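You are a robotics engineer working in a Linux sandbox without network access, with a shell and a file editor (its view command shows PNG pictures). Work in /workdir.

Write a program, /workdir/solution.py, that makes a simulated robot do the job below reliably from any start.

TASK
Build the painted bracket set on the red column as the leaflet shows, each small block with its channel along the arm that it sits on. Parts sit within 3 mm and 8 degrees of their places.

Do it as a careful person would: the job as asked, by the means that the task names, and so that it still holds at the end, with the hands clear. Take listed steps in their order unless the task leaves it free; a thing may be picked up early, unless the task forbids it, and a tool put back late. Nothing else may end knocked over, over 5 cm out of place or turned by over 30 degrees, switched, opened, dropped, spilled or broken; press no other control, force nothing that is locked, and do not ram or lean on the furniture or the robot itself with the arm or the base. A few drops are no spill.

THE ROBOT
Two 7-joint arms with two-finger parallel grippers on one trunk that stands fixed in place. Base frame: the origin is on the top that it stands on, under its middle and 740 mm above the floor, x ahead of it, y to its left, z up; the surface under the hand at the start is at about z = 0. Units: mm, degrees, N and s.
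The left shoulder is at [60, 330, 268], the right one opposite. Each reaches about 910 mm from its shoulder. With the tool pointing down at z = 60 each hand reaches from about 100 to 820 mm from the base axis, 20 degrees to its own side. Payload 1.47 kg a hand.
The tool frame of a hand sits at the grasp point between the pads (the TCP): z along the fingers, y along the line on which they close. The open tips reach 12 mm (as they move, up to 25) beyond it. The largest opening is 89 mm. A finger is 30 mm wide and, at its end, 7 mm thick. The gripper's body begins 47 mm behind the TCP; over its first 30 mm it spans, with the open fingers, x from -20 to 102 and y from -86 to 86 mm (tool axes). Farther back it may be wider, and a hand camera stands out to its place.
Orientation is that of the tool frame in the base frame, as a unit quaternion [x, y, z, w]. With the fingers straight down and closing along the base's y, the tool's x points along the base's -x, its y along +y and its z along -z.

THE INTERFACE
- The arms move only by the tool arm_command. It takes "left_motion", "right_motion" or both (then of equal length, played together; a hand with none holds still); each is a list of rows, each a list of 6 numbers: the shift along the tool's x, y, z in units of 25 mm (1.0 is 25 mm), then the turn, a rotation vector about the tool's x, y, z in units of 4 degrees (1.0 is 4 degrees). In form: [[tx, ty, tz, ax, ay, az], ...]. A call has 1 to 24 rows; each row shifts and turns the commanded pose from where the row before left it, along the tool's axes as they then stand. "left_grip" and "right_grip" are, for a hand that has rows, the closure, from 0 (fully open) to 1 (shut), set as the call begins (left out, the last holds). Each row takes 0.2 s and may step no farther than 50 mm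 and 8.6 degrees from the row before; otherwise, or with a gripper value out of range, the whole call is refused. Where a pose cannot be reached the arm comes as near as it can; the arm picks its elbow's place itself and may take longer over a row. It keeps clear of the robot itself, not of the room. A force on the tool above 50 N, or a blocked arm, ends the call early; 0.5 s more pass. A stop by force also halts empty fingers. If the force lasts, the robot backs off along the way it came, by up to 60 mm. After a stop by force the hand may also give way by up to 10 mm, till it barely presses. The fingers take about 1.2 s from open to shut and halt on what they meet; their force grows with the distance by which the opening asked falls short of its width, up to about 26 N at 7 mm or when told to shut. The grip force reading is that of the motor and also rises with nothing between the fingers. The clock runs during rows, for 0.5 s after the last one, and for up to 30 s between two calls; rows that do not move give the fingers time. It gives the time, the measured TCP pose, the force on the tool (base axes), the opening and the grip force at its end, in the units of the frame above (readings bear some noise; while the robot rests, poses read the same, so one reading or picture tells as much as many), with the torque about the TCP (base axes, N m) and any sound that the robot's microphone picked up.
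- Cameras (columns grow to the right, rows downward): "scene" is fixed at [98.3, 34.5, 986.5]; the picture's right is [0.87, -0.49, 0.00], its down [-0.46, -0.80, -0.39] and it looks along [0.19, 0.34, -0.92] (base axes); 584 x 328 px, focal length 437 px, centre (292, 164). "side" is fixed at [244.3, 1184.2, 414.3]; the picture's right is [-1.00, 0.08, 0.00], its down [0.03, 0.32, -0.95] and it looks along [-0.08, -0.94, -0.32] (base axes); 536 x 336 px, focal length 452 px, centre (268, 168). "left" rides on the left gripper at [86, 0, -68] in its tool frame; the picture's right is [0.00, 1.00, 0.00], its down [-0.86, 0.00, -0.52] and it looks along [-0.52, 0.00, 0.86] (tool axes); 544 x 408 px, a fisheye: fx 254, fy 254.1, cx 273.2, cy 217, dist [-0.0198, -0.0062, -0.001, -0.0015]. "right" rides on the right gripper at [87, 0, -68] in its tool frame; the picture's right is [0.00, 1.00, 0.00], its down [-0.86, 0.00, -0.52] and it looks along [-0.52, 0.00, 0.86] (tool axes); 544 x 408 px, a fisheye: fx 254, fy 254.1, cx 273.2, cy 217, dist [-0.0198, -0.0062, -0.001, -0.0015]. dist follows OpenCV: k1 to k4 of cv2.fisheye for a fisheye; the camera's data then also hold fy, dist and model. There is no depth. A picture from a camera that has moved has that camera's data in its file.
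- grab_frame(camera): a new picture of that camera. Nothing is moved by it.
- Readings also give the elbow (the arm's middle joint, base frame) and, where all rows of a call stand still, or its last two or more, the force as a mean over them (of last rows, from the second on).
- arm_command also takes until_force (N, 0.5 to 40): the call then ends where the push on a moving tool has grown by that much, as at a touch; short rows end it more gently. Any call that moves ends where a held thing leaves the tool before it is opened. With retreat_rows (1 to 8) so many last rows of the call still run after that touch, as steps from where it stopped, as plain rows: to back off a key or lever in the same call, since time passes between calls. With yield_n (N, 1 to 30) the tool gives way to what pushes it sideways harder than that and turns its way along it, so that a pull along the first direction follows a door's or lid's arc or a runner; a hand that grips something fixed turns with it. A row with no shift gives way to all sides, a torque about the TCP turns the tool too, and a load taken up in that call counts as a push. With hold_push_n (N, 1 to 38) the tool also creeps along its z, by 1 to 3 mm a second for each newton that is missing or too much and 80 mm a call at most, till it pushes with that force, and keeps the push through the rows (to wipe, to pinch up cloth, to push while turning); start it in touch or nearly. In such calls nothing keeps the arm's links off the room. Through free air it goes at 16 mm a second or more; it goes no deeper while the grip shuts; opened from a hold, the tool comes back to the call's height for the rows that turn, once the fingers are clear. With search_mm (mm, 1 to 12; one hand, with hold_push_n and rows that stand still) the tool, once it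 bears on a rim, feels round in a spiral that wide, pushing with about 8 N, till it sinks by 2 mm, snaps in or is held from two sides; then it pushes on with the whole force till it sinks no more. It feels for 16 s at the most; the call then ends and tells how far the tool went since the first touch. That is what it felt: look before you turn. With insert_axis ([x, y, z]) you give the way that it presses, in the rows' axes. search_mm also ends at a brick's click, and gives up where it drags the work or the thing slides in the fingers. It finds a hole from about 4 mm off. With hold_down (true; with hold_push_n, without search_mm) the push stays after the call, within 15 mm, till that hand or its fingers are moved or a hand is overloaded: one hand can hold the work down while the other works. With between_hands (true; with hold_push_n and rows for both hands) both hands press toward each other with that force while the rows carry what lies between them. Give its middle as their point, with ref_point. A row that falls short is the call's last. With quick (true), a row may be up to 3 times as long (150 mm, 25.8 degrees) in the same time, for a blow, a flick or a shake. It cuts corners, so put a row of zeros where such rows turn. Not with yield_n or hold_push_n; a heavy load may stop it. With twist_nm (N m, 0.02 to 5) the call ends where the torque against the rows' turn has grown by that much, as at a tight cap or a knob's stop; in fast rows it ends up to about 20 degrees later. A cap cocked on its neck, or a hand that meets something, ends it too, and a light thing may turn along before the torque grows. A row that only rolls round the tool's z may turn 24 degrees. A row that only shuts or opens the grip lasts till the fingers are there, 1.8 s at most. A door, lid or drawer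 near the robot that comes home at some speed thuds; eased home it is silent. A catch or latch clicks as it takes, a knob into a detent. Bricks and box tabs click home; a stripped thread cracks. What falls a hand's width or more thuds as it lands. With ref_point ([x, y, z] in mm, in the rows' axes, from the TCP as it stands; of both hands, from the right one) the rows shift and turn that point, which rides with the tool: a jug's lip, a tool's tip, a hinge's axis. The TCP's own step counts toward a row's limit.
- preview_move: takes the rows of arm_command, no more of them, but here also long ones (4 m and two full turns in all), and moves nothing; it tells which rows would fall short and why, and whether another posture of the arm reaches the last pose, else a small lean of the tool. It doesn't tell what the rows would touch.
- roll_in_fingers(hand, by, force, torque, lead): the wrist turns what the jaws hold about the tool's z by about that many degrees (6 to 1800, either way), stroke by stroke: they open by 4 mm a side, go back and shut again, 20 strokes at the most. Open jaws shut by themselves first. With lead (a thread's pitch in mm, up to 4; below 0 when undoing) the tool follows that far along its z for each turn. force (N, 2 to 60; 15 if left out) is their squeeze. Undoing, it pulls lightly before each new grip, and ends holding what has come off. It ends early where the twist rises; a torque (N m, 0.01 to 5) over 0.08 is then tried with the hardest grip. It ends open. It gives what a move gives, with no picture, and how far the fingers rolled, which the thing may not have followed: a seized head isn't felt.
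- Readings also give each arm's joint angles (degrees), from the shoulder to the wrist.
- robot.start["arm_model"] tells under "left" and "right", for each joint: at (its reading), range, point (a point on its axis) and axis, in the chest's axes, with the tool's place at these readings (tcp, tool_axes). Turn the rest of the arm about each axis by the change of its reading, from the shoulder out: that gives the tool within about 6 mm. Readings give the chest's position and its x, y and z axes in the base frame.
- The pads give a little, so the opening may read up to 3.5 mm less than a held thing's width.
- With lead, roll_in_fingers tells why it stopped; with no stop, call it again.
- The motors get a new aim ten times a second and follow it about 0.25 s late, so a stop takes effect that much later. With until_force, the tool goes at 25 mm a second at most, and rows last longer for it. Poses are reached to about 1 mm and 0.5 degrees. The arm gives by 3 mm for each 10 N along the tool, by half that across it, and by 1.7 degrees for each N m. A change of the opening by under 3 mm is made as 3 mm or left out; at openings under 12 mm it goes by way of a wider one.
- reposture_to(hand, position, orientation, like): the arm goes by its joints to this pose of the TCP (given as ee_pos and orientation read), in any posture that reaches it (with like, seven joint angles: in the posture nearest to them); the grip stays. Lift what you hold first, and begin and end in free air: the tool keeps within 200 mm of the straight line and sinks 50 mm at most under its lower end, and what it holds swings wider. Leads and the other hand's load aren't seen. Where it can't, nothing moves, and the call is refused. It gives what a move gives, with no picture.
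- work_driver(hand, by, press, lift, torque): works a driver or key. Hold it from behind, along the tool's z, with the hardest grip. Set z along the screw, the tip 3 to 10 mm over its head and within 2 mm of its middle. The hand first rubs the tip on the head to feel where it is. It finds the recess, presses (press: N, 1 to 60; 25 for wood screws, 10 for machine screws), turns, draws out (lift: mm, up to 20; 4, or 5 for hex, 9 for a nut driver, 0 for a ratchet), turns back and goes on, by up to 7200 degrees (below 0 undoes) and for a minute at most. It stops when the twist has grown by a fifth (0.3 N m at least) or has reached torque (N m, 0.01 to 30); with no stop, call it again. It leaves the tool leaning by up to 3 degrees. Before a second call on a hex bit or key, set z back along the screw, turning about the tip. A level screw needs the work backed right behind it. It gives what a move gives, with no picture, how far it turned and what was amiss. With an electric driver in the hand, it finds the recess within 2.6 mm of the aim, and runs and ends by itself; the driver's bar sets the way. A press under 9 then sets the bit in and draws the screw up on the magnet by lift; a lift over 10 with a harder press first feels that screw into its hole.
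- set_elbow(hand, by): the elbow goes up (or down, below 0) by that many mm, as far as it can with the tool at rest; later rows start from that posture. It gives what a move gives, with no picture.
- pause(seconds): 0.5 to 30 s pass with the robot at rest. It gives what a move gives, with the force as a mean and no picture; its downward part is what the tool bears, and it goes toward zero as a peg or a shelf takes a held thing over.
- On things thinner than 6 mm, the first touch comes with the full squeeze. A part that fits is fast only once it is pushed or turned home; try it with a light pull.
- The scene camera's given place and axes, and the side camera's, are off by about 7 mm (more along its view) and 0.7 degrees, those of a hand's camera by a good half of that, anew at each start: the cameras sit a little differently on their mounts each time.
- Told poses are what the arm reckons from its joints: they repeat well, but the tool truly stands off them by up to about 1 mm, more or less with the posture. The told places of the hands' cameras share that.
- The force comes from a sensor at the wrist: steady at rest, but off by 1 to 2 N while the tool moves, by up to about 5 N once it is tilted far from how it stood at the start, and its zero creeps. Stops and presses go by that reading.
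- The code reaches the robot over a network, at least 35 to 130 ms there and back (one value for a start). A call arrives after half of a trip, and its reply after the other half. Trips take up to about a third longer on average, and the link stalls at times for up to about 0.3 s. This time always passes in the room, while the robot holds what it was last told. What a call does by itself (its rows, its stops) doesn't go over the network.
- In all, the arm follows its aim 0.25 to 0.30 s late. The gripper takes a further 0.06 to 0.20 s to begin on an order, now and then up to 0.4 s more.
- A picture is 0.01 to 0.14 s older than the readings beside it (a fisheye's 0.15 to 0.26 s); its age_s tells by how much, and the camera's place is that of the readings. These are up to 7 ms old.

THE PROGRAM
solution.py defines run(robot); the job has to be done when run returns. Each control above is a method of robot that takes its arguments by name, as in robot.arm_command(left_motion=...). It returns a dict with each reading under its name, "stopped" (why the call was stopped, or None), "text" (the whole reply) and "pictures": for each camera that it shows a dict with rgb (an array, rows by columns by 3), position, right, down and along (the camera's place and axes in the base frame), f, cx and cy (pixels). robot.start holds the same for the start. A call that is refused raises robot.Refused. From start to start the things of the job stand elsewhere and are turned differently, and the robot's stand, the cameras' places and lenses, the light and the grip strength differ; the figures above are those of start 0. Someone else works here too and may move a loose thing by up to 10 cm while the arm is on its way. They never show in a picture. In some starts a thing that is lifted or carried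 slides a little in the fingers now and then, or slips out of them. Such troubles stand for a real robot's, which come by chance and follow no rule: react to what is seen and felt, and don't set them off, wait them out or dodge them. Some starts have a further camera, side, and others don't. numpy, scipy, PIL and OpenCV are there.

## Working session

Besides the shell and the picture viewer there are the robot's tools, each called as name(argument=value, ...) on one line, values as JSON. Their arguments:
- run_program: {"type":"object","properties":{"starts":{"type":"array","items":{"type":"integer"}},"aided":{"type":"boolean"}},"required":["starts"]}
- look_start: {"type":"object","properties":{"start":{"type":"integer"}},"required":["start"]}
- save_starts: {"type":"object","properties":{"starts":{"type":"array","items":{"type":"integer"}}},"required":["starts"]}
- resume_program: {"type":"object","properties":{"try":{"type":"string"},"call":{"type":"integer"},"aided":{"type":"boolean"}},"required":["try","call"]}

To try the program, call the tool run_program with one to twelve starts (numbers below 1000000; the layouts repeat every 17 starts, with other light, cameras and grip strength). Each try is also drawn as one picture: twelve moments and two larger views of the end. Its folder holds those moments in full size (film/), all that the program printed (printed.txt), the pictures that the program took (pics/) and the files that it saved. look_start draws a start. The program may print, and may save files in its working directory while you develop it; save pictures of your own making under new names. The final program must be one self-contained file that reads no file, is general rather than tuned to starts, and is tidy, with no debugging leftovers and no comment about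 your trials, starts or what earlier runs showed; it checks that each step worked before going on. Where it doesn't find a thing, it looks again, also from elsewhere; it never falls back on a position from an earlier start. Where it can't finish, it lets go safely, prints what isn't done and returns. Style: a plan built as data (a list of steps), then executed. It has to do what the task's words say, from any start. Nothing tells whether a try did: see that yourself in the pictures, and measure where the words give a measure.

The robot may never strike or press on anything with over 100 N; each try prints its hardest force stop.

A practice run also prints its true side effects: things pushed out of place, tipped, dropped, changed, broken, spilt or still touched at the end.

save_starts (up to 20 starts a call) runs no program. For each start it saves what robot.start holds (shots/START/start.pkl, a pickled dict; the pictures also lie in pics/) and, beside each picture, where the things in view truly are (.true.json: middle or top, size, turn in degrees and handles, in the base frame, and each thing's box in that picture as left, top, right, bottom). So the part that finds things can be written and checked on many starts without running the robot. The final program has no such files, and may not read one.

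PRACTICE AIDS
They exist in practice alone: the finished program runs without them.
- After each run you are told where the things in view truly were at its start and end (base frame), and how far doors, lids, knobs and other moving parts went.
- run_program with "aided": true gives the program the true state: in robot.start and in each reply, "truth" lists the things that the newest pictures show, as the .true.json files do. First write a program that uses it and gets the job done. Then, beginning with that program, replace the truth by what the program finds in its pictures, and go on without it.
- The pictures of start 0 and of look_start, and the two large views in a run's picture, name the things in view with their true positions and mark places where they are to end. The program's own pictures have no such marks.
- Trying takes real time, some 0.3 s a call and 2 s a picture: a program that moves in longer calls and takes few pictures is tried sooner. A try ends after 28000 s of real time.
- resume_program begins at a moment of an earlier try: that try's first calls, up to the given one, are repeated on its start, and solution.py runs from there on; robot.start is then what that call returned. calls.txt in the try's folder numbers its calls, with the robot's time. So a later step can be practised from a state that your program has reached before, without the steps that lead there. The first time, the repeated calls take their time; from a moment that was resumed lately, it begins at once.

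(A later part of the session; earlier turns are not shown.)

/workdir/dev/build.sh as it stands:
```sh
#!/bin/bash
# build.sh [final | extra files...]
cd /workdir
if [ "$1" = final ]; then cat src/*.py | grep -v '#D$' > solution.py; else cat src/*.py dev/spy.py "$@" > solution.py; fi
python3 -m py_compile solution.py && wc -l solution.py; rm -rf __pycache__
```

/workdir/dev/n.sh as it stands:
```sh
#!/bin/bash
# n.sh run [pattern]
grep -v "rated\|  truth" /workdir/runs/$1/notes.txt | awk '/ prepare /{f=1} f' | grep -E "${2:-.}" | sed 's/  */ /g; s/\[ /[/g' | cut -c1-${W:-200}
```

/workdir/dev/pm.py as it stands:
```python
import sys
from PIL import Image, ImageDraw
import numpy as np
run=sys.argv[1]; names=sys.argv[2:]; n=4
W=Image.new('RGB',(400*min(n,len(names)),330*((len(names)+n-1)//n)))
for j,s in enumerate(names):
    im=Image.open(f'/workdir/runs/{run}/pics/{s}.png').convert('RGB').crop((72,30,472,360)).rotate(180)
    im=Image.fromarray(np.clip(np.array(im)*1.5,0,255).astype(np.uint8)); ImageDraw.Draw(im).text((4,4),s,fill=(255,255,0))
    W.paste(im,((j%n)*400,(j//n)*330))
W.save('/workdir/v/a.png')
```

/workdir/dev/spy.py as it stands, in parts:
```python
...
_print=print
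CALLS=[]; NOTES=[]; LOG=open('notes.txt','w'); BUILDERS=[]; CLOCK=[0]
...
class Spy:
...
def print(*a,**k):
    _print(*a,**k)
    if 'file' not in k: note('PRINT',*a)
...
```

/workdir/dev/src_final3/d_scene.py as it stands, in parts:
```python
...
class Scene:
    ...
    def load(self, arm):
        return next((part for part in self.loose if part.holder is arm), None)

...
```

```bash
cd /workdir && ls runs/033_start309/pics | grep png | tail -18 | tr '\n' ' '; ls -l --time-style=full-iso runs/033_start309/pics | grep png | tail -4; python dev/pm.py 033_start309 900_left 915_left 921_left 927_left 939_right 945_right 951_right 964_left 970_left 976_left 984_left 988_left
```

```text
831_right.png 843_right.png 846_right.png 880_right.png 883_right.png 897_left.png 900_left.png 915_left.png 921_left.png 927_left.png 939_right.png 945_right.png 951_right.png 964_left.png 970_left.png 976_left.png 984_left.png 988_left.png -rw-r--r-- 1 agent agent 222175 1970-01-01 00:00:00.000000000 +0000 970_left.png
-rw-r--r-- 1 agent agent 225004 1970-01-01 00:00:00.000000000 +0000 976_left.png
-rw-r--r-- 1 agent agent 220980 1970-01-01 00:00:00.000000000 +0000 984_left.png
-rw-r--r-- 1 agent agent 220457 1970-01-01 00:00:00.000000000 +0000 988_left.png
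```

View /workdir/v/a.png

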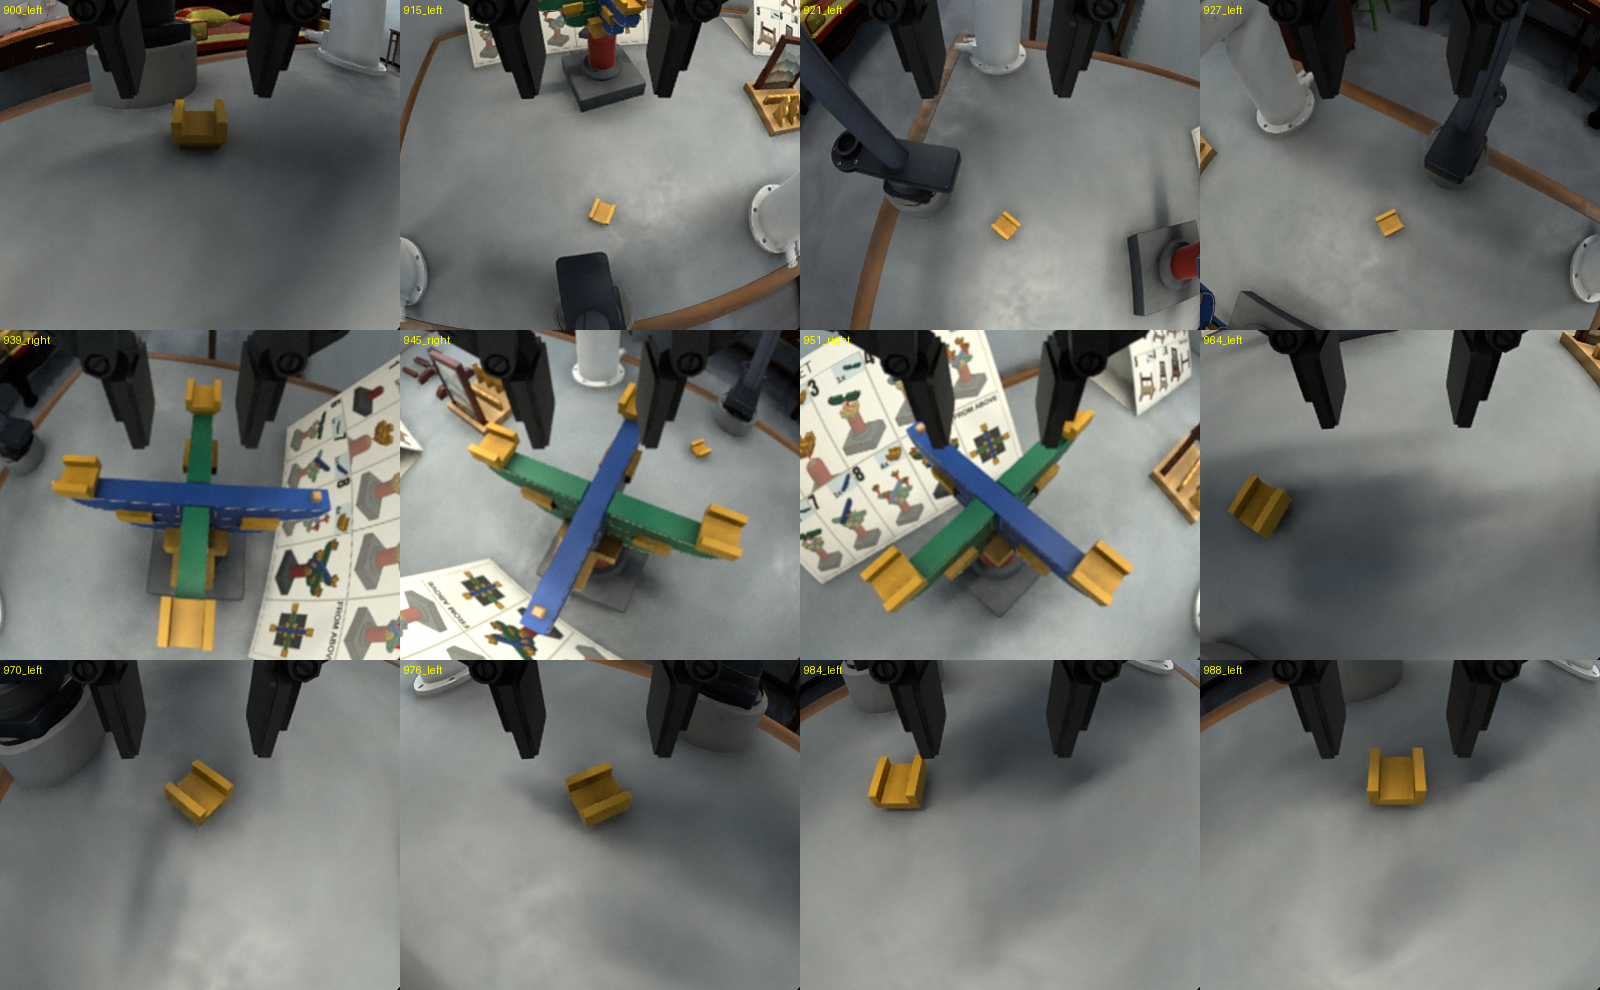

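run_program(starts=[309])

```text
start 309: the simulator could not run this start; take another
```

```bash
cd /workdir; ls runs | tail -3; d=runs/035_start309; ls $d; cat $d/printed.txt; ls $d/pics | grep png | tail -18 | tr '\n' ' '; echo; for k in 897_left 900_left 984_left 988_left; do for r in 033 035; do python - <<EOF
import json,os
f='/workdir/runs/${r}_start309/pics/$k.json'
if os.path.exists(f):
    d=json.load(open(f)); print('$r $k',d['position'],d['along'])
EOF
done; done
```

```text
034_start409
034_start412
035_start309
pics
printed.txt
solution.py
Setback at the lower block 1: the small block is no longer in its place
814_left.png 817_left.png 836_left.png 839_left.png 848_left.png 851_left.png 863_left.png 866_left.png 886_left.png 890_left.png 904_right.png 907_right.png 919_right.png 922_right.png 954_right.png 957_right.png 971_left.png 974_left.png 
033 897_left [251.5, -40.3, 99.5] [-0.6852, 0.4682, -0.558]
033 900_left [217.9, -89.4, 94.4] [-0.6856, 0.4681, -0.5576]
033 984_left [245.7, -30.4, 141.6] [-0.4394, 0.2688, -0.8571]
033 988_left [214.3, -80.8, 137.0] [-0.4394, 0.2684, -0.8573]
```

```bash
cd /workdir && cat src/c_arm.py | sed -n 95,214p
```

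```text
class Arm:
    """One arm with its gripper and camera. Both arms share one record of the latest readings."""

    def __init__(self, robot, name, readings):
        self.robot, self.name, self.readings = robot, name, readings
        chest = shift(*readings['chest position'])
        chest[:3, :3] = Rotation.from_matrix(np.array(readings['chest axes']).T).as_matrix()
        self.chain = Chain(readings['arm_model'][name], chest)
        self.aim = self.pose
        self.mount = np.zeros(6)
        self.side = np.sign(self.chain.shoulder[1])
        self.rest = self.chain.from_polar([330, 85 * self.side, 350, 0, 0, 0])
        self.space = self.resting_space = self.space_of(self.chain.posture(self.rest), 89)

    def space_of(self, joints, opening):
        """Balls that the other arm has to keep out of."""
        tool, near, far = self.chain.links(joints)
        hand = [carried(tool, balls) for balls in gripper_balls(round(opening))]
        return np.r_[near + (0, 0, 0, 30), np.vstack([far, *hand]) + (0, 0, 0, 20)]

    @contextmanager
    def staying(self, joints=None):
        """Keeps this arm in that posture, or where it is, instead of at rest while the other one works."""
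        joints = self.readings[f'{self.name}_joint angles'] if joints is None else joints
        self.space = self.space_of(joints, self.opening)
        try:
            yield
        finally:
            self.space = self.resting_space

    @property
    def pose(self):
        pose = shift(*self.readings[f'{self.name}_ee_pos'])
        pose[:3, :3] = Rotation.from_quat(self.readings[f'{self.name}_orientation']).as_matrix()
        return pose

    @property
    def opening(self):
        return self.readings[f'{self.name}_grip_width']

    @property
    def support(self):
        """The upward force on the tool."""
        return self.readings[f'{self.name}_force'][2]

    def order(self, control, **arguments):
        try:
            reply = getattr(self.robot, control)(**arguments)
        except self.robot.Refused as refusal:
            raise Trouble(f'the {self.name} arm refused: {refusal}') from None
        self.readings.update(reply)
        return reply

    def rows(self, poses):
        steps = [inverse(a) @ b for a, b in zip([self.aim, *poses], poses)]
        return [np.r_[step[:3, 3] / 25, rotation_of(step) / 4].tolist() for step in steps]

    def play(self, poses, opening=None, **options):
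        """Goes through the poses. Returns why it ended early, or None."""
        if opening is not None:
            options[f'{self.name}_grip'] = float(np.clip(1 - opening / 89, 0, 1))
        for first in range(0, len(poses), 24):
            batch = poses[first:first + 24]
            reply = self.order('arm_command', **{f'{self.name}_motion': self.rows(batch)}, **options)
            self.aim = batch[-1]
            error = difference(self.pose, self.aim)
            if reply['stopped'] or 'out of reach' in reply['text'] or norm(error[:3]) > 6:
                self.aim = self.pose
                return reply['stopped'] or 'out of reach'
        return None

    def go(self, poses, **options):
        reason = self.play(poses, **options)
        if reason:
            raise Trouble(f'the {self.name} arm did not arrive: {reason}')

    def move(self, goal, step=40):
        self.go(line(self.aim, goal, step))

    def swing(self, goal):
        """Goes to the goal joint by joint, ending with the elbow up."""
        reply = self.order('reposture_to', hand=self.name, position=goal[:3, 3].tolist(),
                           orientation=Rotation.from_matrix(goal[:3, :3]).as_quat().tolist(),
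                           like=self.chain.posture(goal).tolist())
        self.aim = self.pose if reply['stopped'] else goal
        if reply['stopped']:
            raise Trouble(f'the {self.name} arm did not arrive: {reply["stopped"]}')

    def grip(self, opening):
        self.play([self.aim], opening)

    def settle(self, goal):
        """Each move lands a little differently: hops till the tool stands close enough to the goal."""
        bias = np.zeros(6)
        for _ in range(4):
            aim = nudged(goal, -bias)
            self.go([*line(self.aim, raised(aim, 2), 10), aim, aim])
            error = difference(self.pose, goal)
            if norm(error[:2]) < 0.4 and abs(error[5]) < 0.3:
                return
            bias[[0, 1, 5]] += 0.6 * error[[0, 1, 5]]

    def rise_to(self, height, step, **options):
        """Goes straight up or down to that height. Returns why it ended early, or None."""
        return self.play(line(self.aim, raised(self.aim, height - self.aim[2, 3]), step), **options)

    def feel_down(self, careful, lowest, push):
        """Sinks, step by step from the careful height on, till it bears with that force. Tells whether it does."""
        self.go([self.aim] * 4)
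        free = self.support
        self.rise_to(careful, 2, until_force=6)
        self.go([self.aim] * 4)
        while self.support - free < push and self.aim[2, 3] > lowest:
            self.go([raised(self.aim, -1.5)] * 4)
        return self.support - free >= push

    def look(self):
        self.play([self.aim])
        return View(self.robot.grab_frame(camera=self.name)['pictures'][self.name], self)
```

```bash
cd /workdir; python dev/pm.py 035_start309 904_right 907_right 919_right 922_right 954_right 957_right 971_left 974_left; python - <<'EOF'
import json,glob,os
for r in ('035_start309','034_start326'):
  print(r)
  for f in sorted(glob.glob(f'/workdir/runs/{r}/pics/*.json'),key=lambda f:int(os.path.basename(f).split('_')[0]))[-14:]:
    d=json.load(open(f)); print(os.path.basename(f)[:-5],[round(x) for x in d['position']],[round(x,2) for x in d['along']])
EOF
cat dev/spy.py
```

```text
035_start309
848_left [341, -220, 124] [0.13, -0.67, -0.73]
851_left [283, -231, 118] [0.13, -0.67, -0.73]
863_left [383, -176, 328] [0.67, 0.14, -0.73]
866_left [324, -188, 322] [0.67, 0.14, -0.73]
886_left [367, -179, 331] [0.71, 0.15, -0.68]
890_left [309, -192, 326] [0.71, 0.15, -0.68]
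904_right [211, 93, 141] [-0.19, -0.48, -0.85]
907_right [187, 148, 136] [-0.19, -0.48, -0.85]
919_right [347, -93, 345] [-0.51, -0.1, -0.85]
922_right [406, -80, 340] [-0.51, -0.1, -0.85]
954_right [346, -92, 356] [-0.51, -0.11, -0.85]
957_right [404, -80, 351] [-0.51, -0.1, -0.85]
971_left [246, -36, 110] [-0.64, 0.44, -0.63]
974_left [211, -85, 105] [-0.64, 0.44, -0.63]
034_start326
872_right [186, 149, 135] [-0.19, -0.48, -0.85]
884_right [346, -93, 344] [-0.51, -0.11, -0.86]
887_right [404, -81, 338] [-0.51, -0.11, -0.86]
920_right [344, -92, 353] [-0.51, -0.1, -0.86]
923_right [403, -80, 349] [-0.51, -0.1, -0.86]
937_left [251, -40, 99] [-0.68, 0.48, -0.56]
940_left [216, -88, 94] [-0.68, 0.48, -0.56]
952_left [321, -97, 305] [0.81, 0.17, -0.56]
955_left [380, -85, 300] [0.81, 0.17, -0.56]
988_left [350, -31, 312] [0.81, 0.18, -0.56]
991_left [363, -90, 308] [0.81, 0.18, -0.56]
1003_right [430, -162, 378] [-0.14, 0.49, -0.86]
1009_right [477, -28, 377] [-0.42, -0.31, -0.86]
1016_right [335, -30, 378] [0.43, -0.29, -0.85]

import pickle, time
np.set_printoptions(precision=2,suppress=True,linewidth=250)
BYNAME={'column plinth':COLUMN,'large cap block':CAP,'small block':BLOCK,'short green arm':SHORT_GREEN,'short blue arm':SHORT_BLUE,'long green arm':LONG_GREEN,'long blue arm':LONG_BLUE}
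def truthparts(T): return [Part(BYNAME[t['name']],shift(*t['centre'][:2],0)@turn(z=t['yaw'])) for t in T if t['name'] in BYNAME]
_print=print
CALLS=[]; NOTES=[]; LOG=open('notes.txt','w'); BUILDERS=[]; CLOCK=[0]
def _fmt(a): return f'{a:.2f}' if isinstance(a,float) else '['+' '.join(map(_fmt,a))+']' if isinstance(a,(list,tuple)) else str(a)
def note(*a):
    _print(f'[{len(CALLS)-1} t{CLOCK[0]:.0f}]',*map(_fmt,a),file=LOG,flush=True)
    if BUILDERS:
        b=BUILDERS[0]; NOTES.append((len(CALLS),a[0],[x.mount.copy() for x in b.arms],[(p.shape.name,p.pose.copy(),p.holder and p.holder.name) for p in b.scene.parts],list(b.scene.built)))
def note_truth(arm,scene):
    T=arm.readings.get('truth')
    if T: note('  truth',[(t['name'][:8],t['centre'],t['yaw'],t['tilt']) for t in T if t['centre'][2]>100 and t['name'] in BYNAME][-3:])
def probe(*a): pass
def note_held(arm,part):
    m=place(arm.pose,part.middle); T=[t for t in arm.readings.get('truth') or [] if BYNAME.get(t['name']) is part.shape]
    if T:
        t=min(T,key=lambda t:norm(t['centre']-m)); note('  true held',arm.pose[:3,:3].T@(t['centre']-m),'tilt',t['tilt'],'mine',lean_of(arm.pose@part.pose))
def note_near(arm,middle):
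    T=[t for t in arm.readings.get('truth') or [] if t['name'] in BYNAME]
    if T:
        t=min(T,key=lambda t:norm(t['centre']-middle)); note('  true near',t['name'],t['centre'],t['yaw'],t['tilt'])
def note_all(arm,scene):
    for t in arm.readings.get('truth') or []:
        if t['name'] in BYNAME and not any(p.shape is BYNAME[t['name']] and norm(p.middle-t['centre'])<5 for p in scene.parts): note('  UNKNOWN',t['name'],t['centre'],t['yaw'],t['tilt'],t['foot_top_z'])
_init=Builder.__init__
def _init2(s,r): _init(s,r); BUILDERS.append(s)
Builder.__init__=_init2
class Spy:
    def __init__(s,r): s.r=r; s.start=r.start; s.Refused=r.Refused; CALLS.append(('start',{},dict(r.start)))
    def __getattr__(s,n):
        def f(**k):
            try: out=getattr(s.r,n)(**k)
            except s.Refused as e: CALLS.append((n,k,{'refused':str(e)})); note('REFUSED',n,str(e)); raise
            CALLS.append((n,k,dict(out))); CLOCK[0]=out.get('clock',CLOCK[0])
            extra=[l for l in out['text'].split('\n') if not l.startswith(('stops so far','clock','left_','right_','chest','picture','left joints','right joints'))]
            if n!='grab_frame' and extra and not (len(extra)==1 and 'until_force' in k and 'force on the tool changed' in extra[0]): note('  text',n,extra)
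            return out
        return f
def print(*a,**k):
    _print(*a,**k)
    if 'file' not in k: note('PRINT',*a)
def spied(fn):
    def run(robot):
        t0=time.process_time()
        try: fn(Spy(robot))
        finally:
            pickle.dump((CALLS,NOTES),open('log.pkl','wb')); _print('calls',len(CALLS),'pictures',sum(c[0]=='grab_frame' for c in CALLS),'cpu',round(time.process_time()-t0))
    return run
run=spied(run)
```

View /workdir/v/a.png

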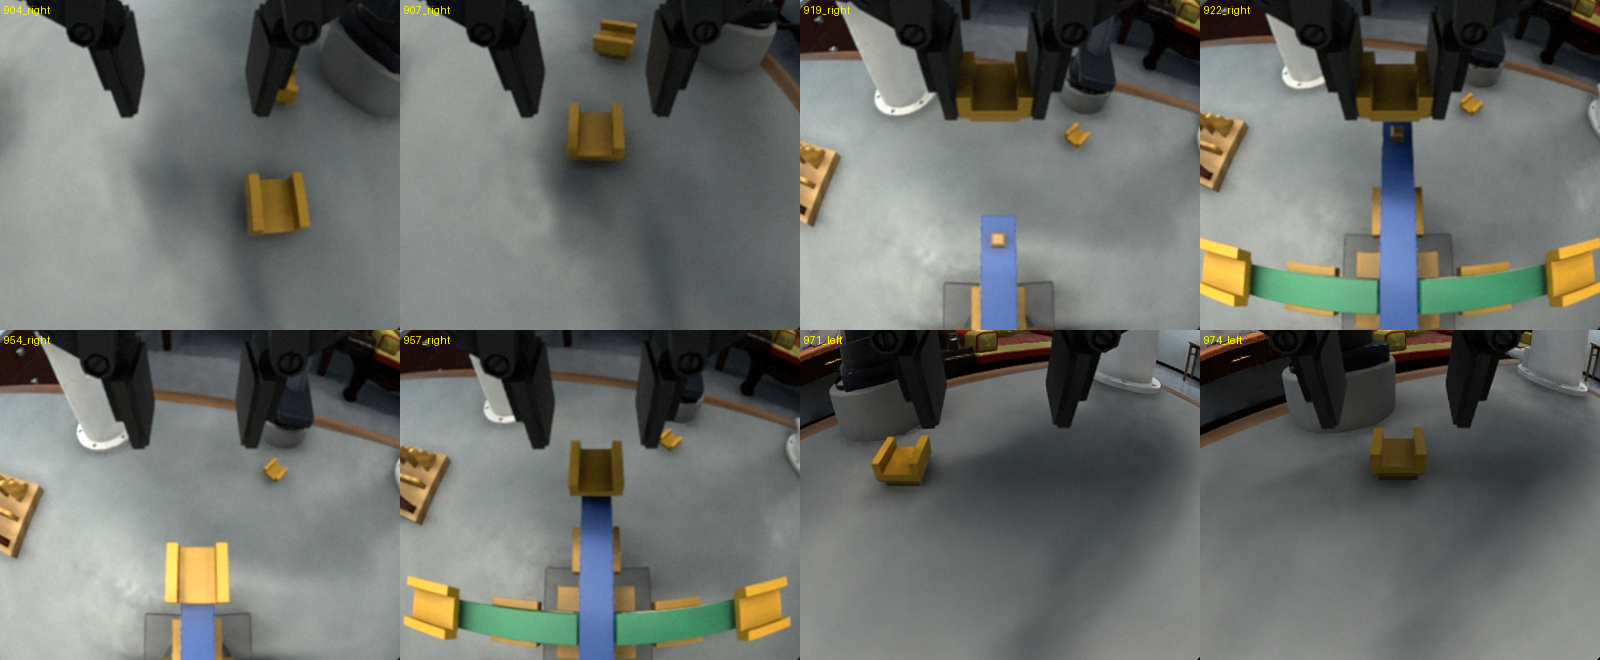

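```bash
cd /workdir && python - <<'EOF'
import json,glob,os
for r in ('033_start309',):
  print(r)
  for f in sorted(glob.glob(f'/workdir/runs/{r}/pics/*.json'),key=lambda f:int(os.path.basename(f).split('_')[0]))[-10:]:
    d=json.load(open(f)); print(os.path.basename(f)[:-5],[round(x) for x in d['position']],[round(x,2) for x in d['along']])
EOF
du -sh runs/033_start309 runs/035_start309 runs/034_start326; df -h /workdir | tail -1; sed -n '/def route/,/^    def [a-z_]*(.*$/p' src/d_scene.py | head -60
```

```text
033_start309
921_left [146, -113, 377] [-0.1, 0.5, -0.86]
927_left [204, 17, 377] [-0.44, -0.27, -0.86]
939_right [432, -164, 378] [-0.14, 0.5, -0.86]
945_right [479, -29, 377] [-0.42, -0.3, -0.86]
951_right [337, -31, 378] [0.43, -0.29, -0.86]
964_left [73, -114, 154] [0.51, -0.07, -0.86]
970_left [158, -121, 154] [-0.11, 0.51, -0.86]
976_left [214, 10, 154] [-0.44, -0.28, -0.85]
984_left [246, -30, 142] [-0.44, 0.27, -0.86]
988_left [214, -81, 137] [-0.44, 0.27, -0.86]
36M	runs/033_start309
37M	runs/035_start309
43M	runs/034_start326
/dev/vda        252G   19G   64G  23% /
    def route(self, arm, goal, opening, load=None):
        """The poses on a clear way to the goal, no higher than need be: up, and round the shoulder. None if none."""
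        chain, best = arm.chain, (math.inf, None)
        lowest = max(125, arm.aim[2, 3], goal[2, 3])
        for height in np.arange(lowest, max(lowest, 380) + 1, 35):
            detour = (height - lowest) / 200
            if detour >= best[0]:
                break
            risks, ends = zip(*(self.way_up(arm, end, height, opening, load) for end in (arm.aim, goal)))
            if max(risks) + detour >= best[0]:
                continue
            first, last = (chain.polar(end) for end in ends)
            count = math.ceil(max(2, abs(last[0] - first[0]) / 220, abs(last[1] - first[1]) / 60))
            for bulge in (0, 70, 140, -70):
                vias = [chain.from_polar(first + (last - first) * share + (bulge * (0 < share < 1), 0, 0, 0, 0, 0))
                        for share in np.linspace(0, 1, count + 1)]
                risk = detour + abs(bulge) / 500 + max(*risks, self.swing_risk(arm, vias, opening, load))
                if risk < best[0]:
                    best = (risk, vias)
                if risk < detour + max(risks) + 0.1:
                    break
        return best[1]

    def swing_risk(self, arm, vias, opening, load):
```

```bash
cd /workdir && cat > dev/exp11.py <<'EOF'

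# print each call of the last step before it is made
_get=Spy.__getattr__
def _get2(s,n):
    f=_get(s,n)
    def g(**k):
        late=BUILDERS and 'upper block 3' in BUILDERS[0].scene.built
        if late: _print(len(CALLS),'>',n,{a:(len(b) if a.endswith('motion') else np.round(b,3).tolist() if isinstance(b,list) else b) for a,b in k.items()},flush=True)
        out=f(**k)
        if late and n!='grab_frame': _print('   <',out['clock'],out['left_ee_pos'],out['left_force'],out['left_grip_width'],out['left_joint angles'],'R',out['right_ee_pos'],out['stopped'],flush=True)
        return out
    return g
Spy.__getattr__=_get2
EOF
dev/build.sh dev/exp11.py
```

```text
2139 solution.py
```

run_program(starts=[309], aided=true)

```text
start 309: the program ran to its end; ended at 1273 s after 976 calls; force stops 0; side effects: none; picture: runs/036_start309/film.png
truly, at the start (base frame, mm): column plinth middle [408.0, -78.0, 69.0], turned -168.0 degrees; large cap block middle [254.0, 18.0, 18.0], turned 57.0 degrees; short green arm middle [164.0, 179.0, 17.0], turned 106.0 degrees; short blue arm middle [418.0, 178.0, 17.0], turned 73.0 degrees; small block middle [155.0, 69.0, 11.0], turned -111.0 degrees; small block middle [303.0, -340.0, 11.0], turned -169.0 degrees; small block middle [262.0, -82.0, 11.0], turned 110.0 degrees; small block middle [245.0, -173.0, 11.0], turned -59.0 degrees; long green arm middle [271.0, 210.0, 23.0], turned 74.0 degrees; long blue arm middle [353.0, 203.0, 23.0], turned -89.0 degrees; small block middle [203.0, -73.0, 11.0], turned 39.0 degrees; small block middle [339.0, -247.0, 11.0], turned 64.0 degrees; small block middle [107.0, -11.0, 11.0], turned 145.0 degrees; small block middle [444.0, -235.0, 11.0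], turned 19.0 degrees; leaflet middle [612.0, 0.0, 133.0], turned -90.0 degrees; marble slab middle [338.0, -485.0, 89.0], turned -90.0 degrees
truly, at the end (base frame, mm): column plinth middle [408.0, -78.0, 69.0], turned -168.0 degrees; large cap block middle [408.0, -78.0, 143.0], turned 12.0 degrees; short green arm middle [408.0, -78.0, 163.0], turned 102.0 degrees; short blue arm middle [408.0, -78.0, 163.0], turned -168.0 degrees; small block middle [320.0, -96.0, 221.0], turned -168.0 degrees; small block middle [426.0, -166.0, 221.0], turned -79.0 degrees; small block middle [398.0, -29.0, 183.0], turned 102.0 degrees; small block middle [457.0, -68.0, 183.0], turned -168.0 degrees; long green arm middle [408.0, -77.0, 195.0], turned 102.0 degrees; long blue arm middle [407.0, -78.0, 195.0], turned -168.0 degrees; small block middle [390.0, 10.0, 221.0], turned 102.0 degrees; small block middle [358.0, -88.0, 183.0], turned -168.0 degrees; small block middle [495.0, -59.0, 221.0], turned 12.0 degrees; small block middle [418.0, -127.0, 183.0], turned -78.0 degrees; carved bracket middle [244.0, -545.0, 46.0], turned 180.0 degrees; carved bracket middle [244.0, -505.0, 46.0], turned 180.0 degrees
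ht', 'position': [408.275, -79.377, 310.0], 'orientation': [0.294, 0.956, 0.0, 0.0], 'like': [35.757, -9.753, 0.0, 113.96, -0.004, 75.798, -110.0]}
   < 1257.4 [88.8, 658.9, 350.0] [0.6, 0.4, 0.3] 39.6 [-82.1, -28.5, -2.2, 123.6, -1.1, 85.0, 1.1] R [408.5, -79.5, 310.2] None
966 > arm_command {'right_motion': 1}
   < 1258.2 [88.8, 658.9, 350.0] [0.6, 0.4, 0.4] 39.6 [-82.1, -28.5, -2.2, 123.6, -1.1, 85.0, 1.1] R [408.5, -79.4, 310.2] None
967 > arm_command {'right_motion': 1}
   < 1259.0 [88.8, 658.9, 350.0] [0.7, 0.7, 0.3] 39.6 [-82.1, -28.5, -2.2, 123.6, -1.1, 85.0, 1.1] R [408.4, -79.4, 310.2] None
968 > grab_frame {'camera': 'right'}
969 > arm_command {'left_motion': 1, 'left_grip': 0.4382022471910112}
   < 1262.4 [88.8, 659.9, 350.2] [0.7, 0.5, 0.4] 49.6 [-82.1, -28.3, -2.2, 123.5, -1.1, 84.9, 1.1] R [408.4, -79.4, 310.2] None
970 > arm_command {'left_motion': 3}
   < 1263.6 [88.5, 659.9, 380.3] [0.4, 0.7, 0.4] 49.6 [-81.7, -27.3, -2.4, 117.7, -1.2, 89.6, 1.2] R [408.4, -79.4, 310.2] None
971 > arm_command {'left_motion': 2}
   < 1264.6 [88.6, 659.2, 349.5] [0.8, 0.7, 0.4] 49.6 [-81.3, -28.4, -2.8, 123.6, -1.4, 84.9, 1.4] R [408.4, -79.4, 310.2] None
972 > arm_command {'right_motion': 1}
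   < 1265.5 [88.7, 659.2, 349.9] [0.7, 0.6, 0.4] 49.6 [-81.3, -28.4, -2.7, 123.6, -1.4, 84.9, 1.4] R [408.5, -79.1, 350.1] None
973 > reposture_to {'hand': 'right', 'position': [454.869, -361.176, 350.0], 'orientation': [0.825, 0.565, 0.0, 0.0], 'like': [-4.497, -15.848, 0.0, 113.285, -0.004, 82.567, -73.337]}
   < 1267.1 [89.1, 659.0, 349.9] [1.0, 0.6, 0.1] 49.6 [-81.3, -28.4, -2.7, 123.6, -1.3, 84.9, 1.4] R [454.3, -361.6, 350.2] None
974 > reposture_to {'hand': 'right', 'position': [317.829, -585.689, 350.0], 'orientation': [0.998, -0.07, 0.0, 0.0], 'like': [-44.753, -22.185, 0.0, 118.801, -0.004, 83.387, -36.677]}
   < 1269.5 [88.7, 659.2, 349.9] [0.7, 0.6, 0.5] 49.6 [-81.3, -28.4, -2.8, 123.6, -1.4, 84.9, 1.4] R [318.8, -585.7, 349.1] None
975 > reposture_to {'hand': 'right', 'position': [88.761, -658.844, 350.0], 'orientation': [0.737, -0.676, 0.0, 0.0], 'like': [-85.01, -28.562, 0.0, 123.784, -0.005, 84.782, -0.017]}
   < 1271.0 [88.9, 659.2, 349.9] [0.7, 0.7, 0.5] 49.6 [-81.3, -28.4, -2.7, 123.6, -1.4, 84.9, 1.4] R [89.2, -658.1, 349.7] None
976 > arm_command {'right_motion': 1}
   < 1272.6 [88.7, 659.3, 349.9] [0.8, 0.7, 0.4] 49.6 [-81.3, -28.4, -2.8, 123.6, -1.4, 84.9, 1.4] R [88.6, -659.0, 349.9] None
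The bracket set is built.
calls 977 pictures 114 cpu 132
```

```bash
cd /workdir && cp dev/final_033.py solution.py; head -52 runs/036_start309/printed.txt | cut -c1-230; dev/n.sh 036_start309 '=====|PRINT' | tail -5
```

```text
Setback at the short blue arm: the short blue arm is no longer in its place
891 > arm_command {'left_motion': 1, 'left_grip': 0.4382022471910112}
   < 1162.5 [89.2, 658.6, 350.4] [0.6, 0.7, 0.2] 49.6 [-82.1, -28.6, -2.1, 123.6, -1.0, 85.0, 0.9] R [318.0, -96.6, 282.4] None
892 > arm_command {'right_motion': 2}
   < 1163.5 [89.2, 658.6, 350.4] [0.6, 0.5, 0.1] 49.6 [-82.1, -28.6, -2.1, 123.7, -1.0, 85.0, 0.9] R [317.7, -96.3, 350.8] None
893 > reposture_to {'hand': 'right', 'position': [401.925, -331.327, 350.0], 'orientation': [0.984, -0.18, -0.001, 0.0], 'like': [-0.23, -26.171, 0.0, 121.961, 0.012, 84.316, 20.556]}
   < 1165.3 [89.4, 658.5, 350.4] [0.7, 0.8, 0.1] 49.6 [-82.1, -28.6, -2.0, 123.7, -1.0, 85.0, 1.0] R [401.6, -331.6, 349.9] None
894 > reposture_to {'hand': 'right', 'position': [307.291, -557.518, 350.0], 'orientation': [0.895, -0.445, -0.0, -0.0], 'like': [-42.614, -27.365, 0.0, 122.881, -0.006, 84.539, 10.277]}
   < 1167.0 [89.3, 658.5, 350.4] [0.8, 0.6, -0.1] 49.6 [-82.1, -28.6, -2.1, 123.7, -1.0, 85.0, 0.9] R [306.8, -557.5, 349.5] None
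895 > reposture_to {'hand': 'right', 'position': [88.761, -658.844, 350.0], 'orientation': [0.737, -0.676, 0.0, 0.0], 'like': [-85.01, -28.562, 0.0, 123.784, -0.005, 84.782, -0.017]}
   < 1168.7 [89.3, 658.6, 350.4] [0.6, 0.9, 0.0] 49.6 [-82.1, -28.6, -2.1, 123.7, -1.0, 85.0, 0.9] R [88.4, -658.6, 349.8] None
896 > arm_command {'right_motion': 1}
   < 1169.5 [89.1, 658.6, 350.4] [0.6, 0.8, 0.0] 49.6 [-82.1, -28.6, -2.1, 123.6, -1.0, 85.0, 0.9] R [89.1, -658.4, 349.8] None
897 > arm_command {'left_motion': 1}
   < 1170.4 [89.2, 658.6, 350.4] [0.7, 0.8, 0.0] 49.6 [-82.1, -28.6, -2.1, 123.6, -1.0, 85.0, 0.9] R [89.1, -658.4, 349.8] None
898 > reposture_to {'hand': 'left', 'position': [354.951, 502.119, 350.0], 'orientation': [0.922, 0.381, -0.067, 0.028], 'like': [-31.697, -19.346, 0.0, 115.097, 1.909, 92.355, 13.119]}
   < 1172.2 [356.0, 501.9, 350.1] [0.7, 0.8, -0.4] 49.6 [-30.9, -19.2, -0.6, 114.9, 1.8, 92.4, 13.5] R [88.8, -658.5, 349.8] None
899 > reposture_to {'hand': 'left', 'position': [381.458, 183.813, 350.0], 'orientation': [0.989, 0.041, -0.145, 0.006], 'like': [19.444, -11.366, 0.0, 107.491, 6.865, 99.065, 24.343]}
   < 1174.1 [381.6, 183.1, 350.5] [1.1, 0.8, -0.2] 49.6 [19.4, -11.2, 0.2, 107.2, 6.8, 99.2, 24.4] R [88.8, -658.6, 349.8] None
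900 > reposture_to {'hand': 'left', 'position': [128.582, -28.237, 350.0], 'orientation': [0.93, -0.297, -0.206, -0.065], 'like': [69.237, -5.32, 0.0, 102.295, 14.081, 103.751, 34.698]}
   < 1175.8 [127.8, -27.7, 350.3] [0.5, 0.6, -0.8] 49.6 [65.4, -5.3, 3.7, 102.2, 14.3, 104.0, 34.4] R [88.8, -658.5, 349.8] None
901 > arm_command {'left_motion': 12}
   < 1178.8 [128.8, -28.0, 69.7] [0.5, 0.9, -0.2] 49.6 [63.8, 10.8, 7.4, 131.7, 15.4, 59.2, 25.5] R [89.0, -658.4, 349.8] None
902 > arm_command {'left_motion': 3}
   < 1180.0 [163.4, 20.6, 74.7] [0.6, 0.4, -0.4] 49.6 [59.6, 4.9, 4.5, 138.1, 13.4, 59.8, 19.7] R [89.1, -658.4, 349.8] None
903 > arm_command {'left_motion': 1}
   < 1180.8 [163.3, 20.8, 74.7] [0.5, 0.3, -0.7] 49.6 [59.7, 4.9, 4.5, 138.1, 13.3, 59.9, 19.8] R [89.1, -658.4, 349.8] None
904 > grab_frame {'camera': 'left'}
905 > arm_command {'left_motion': 3}
   < 1182.1 [128.6, -28.2, 68.8] [0.7, 0.4, -0.9] 49.6 [67.8, 10.8, 3.5, 131.7, 16.1, 59.3, 25.0] R [89.0, -658.4, 349.8] None
906 > arm_command {'left_motion': 1}
   < 1182.8 [128.7, -27.9, 69.0] [0.7, 0.4, -0.9] 49.6 [67.7, 10.7, 3.6, 131.8, 16.2, 59.2, 24.9] R [89.1, -658.4, 349.8] None
907 > grab_frame {'camera': 'left'}
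908 > arm_command {'left_motion': 1}
   < 1183.9 [126.5, -25.2, 59.9] [0.5, 0.5, -0.8] 49.6 [67.7, 11.3, 3.7, 132.9, 16.7, 57.4, 24.9] R [89.0, -658.4, 349.8] None
909 > arm_command {'left_motion': 8, 'until_force': 10}
   < 1186.1 [116.4, -18.1, 33.4] [0.7, 0.2, -0.7] 49.6 [68.1, 13.7, 4.7, 135.5, 17.9, 52.3, 24.2] R [89.0, -658.4, 349.8] None
910 > arm_command {'left_motion': 1, 'left_grip': 1.0}
   < 1187.5 [116.4, -18.1, 33.3] [0.8, 0.5, -0.6] 30.0 [68.1, 13.7, 4.7, 135.5, 17.9, 52.3, 24.2] R [89.0, -658.4, 349.8] None
911 > arm_command {'left_motion': 2}
   < 1188.5 [116.4, -18.3, 41.1] [0.9, 0.2, -0.9] 30.0 [68.0, 12.5, 4.7, 135.4, 17.7, 53.5, 24.6] R [89.0, -658.4, 349.8] None
912 > arm_command {'left_motion': 3}
   < 1190.5 [129.0, -27.2, 73.9] [0.8, 0.2, -0.9] 30.0 [66.9, 9.9, 4.2, 131.9, 16.2, 59.7, 25.4] R [89.0, -658.4, 349.8] None
913 > arm_command {'left_motion': 6}
   < 1192.4 [128.1, -27.1, 312.7] [0.6, 0.4, -1.2] 30.0 [63.8, -6.0, 5.3, 109.0, 14.5, 97.9, 33.3] R [89.0, -658.4, 349.8] None
914 > reposture_to {'hand': 'left', 'position': [261.804, -76.901, 312.92], 'orientation': [-0.617, 0.757, 0.137, 0.168], 'like': [70.817, 13.403, 0.0, 85.567, -12.798, 102.552, -31.257]}
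   < 1194.5 [261.5, -76.9, 312.7] [-0.5, 0.6, -0.5] 30.0 [67.8, 13.5, 3.6, 85.5, -13.4, 102.8, -30.8] R [89.0, -658.4, 349.8] None
915 > reposture_to {'hand': 'left', 'position': [423.545, -75.588, 312.92], 'orientation': [-0.099, 0.971, 0.022, 0.215], 'like': [56.936, 4.519, 0.0, 102.51, -25.569, 65.6, -102.236]}
   < 1196.6 [423.4, -75.3, 312.7] [-0.7, 0.6, 0.6] 30.0 [54.2, 4.3, 2.8, 102.8, -25.7, 65.3, -102.2] R [89.1, -658.4, 349.8] None
916 > arm_command {'left_motion': 3}
   < 1197.8 [485.8, -62.6, 278.1] [-0.7, 0.8, 0.4] 30.0 [49.7, 10.3, 0.3, 101.4, -25.8, 58.4, -106.7] R [89.1, -658.4, 349.8] None
917 > arm_command {'left_motion': 3}
[719 t944] ===== upper block 1 left 0.00 True [203.78 -74.42 0.46] [429.14 -70.42 28.44 0.02 -0.02 -70.55]
[770 t1002] ===== upper block 2 left 3.10 True [303.36 -341.55 0.8 ] [709.12 -70.01 31.45 0. 12. 171.12]
[819 t1069] ===== upper block 3 right 0.00 True [154.86 67.31 0.66] [408.57 76.57 28.63 -0.05 -0.01 -7.37]
[890 t1159] ===== upper block 4 left 7.90 True [106.24 -12.47 0.62] [352.66 -81.07 32.83 0.07 25.01 45.67]
[976 t1273] PRINT The bracket set is built.
```

```bash
cd /workdir && sed -i "s/if late and n!='grab_frame':/if late and n!='grab_frame' and len(CALLS)%1==0 and BUILDERS[0].scene.load(BUILDERS[0].arm):/; s/late=BUILDERS and 'upper block 3' in BUILDERS\[0\].scene.built/late=BUILDERS and 'upper block 3' in BUILDERS[0].scene.built and 'upper block 4' not in BUILDERS[0].scene.built/" dev/exp11.py && dev/build.sh dev/exp11.py
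```

```text
2139 solution.py
```

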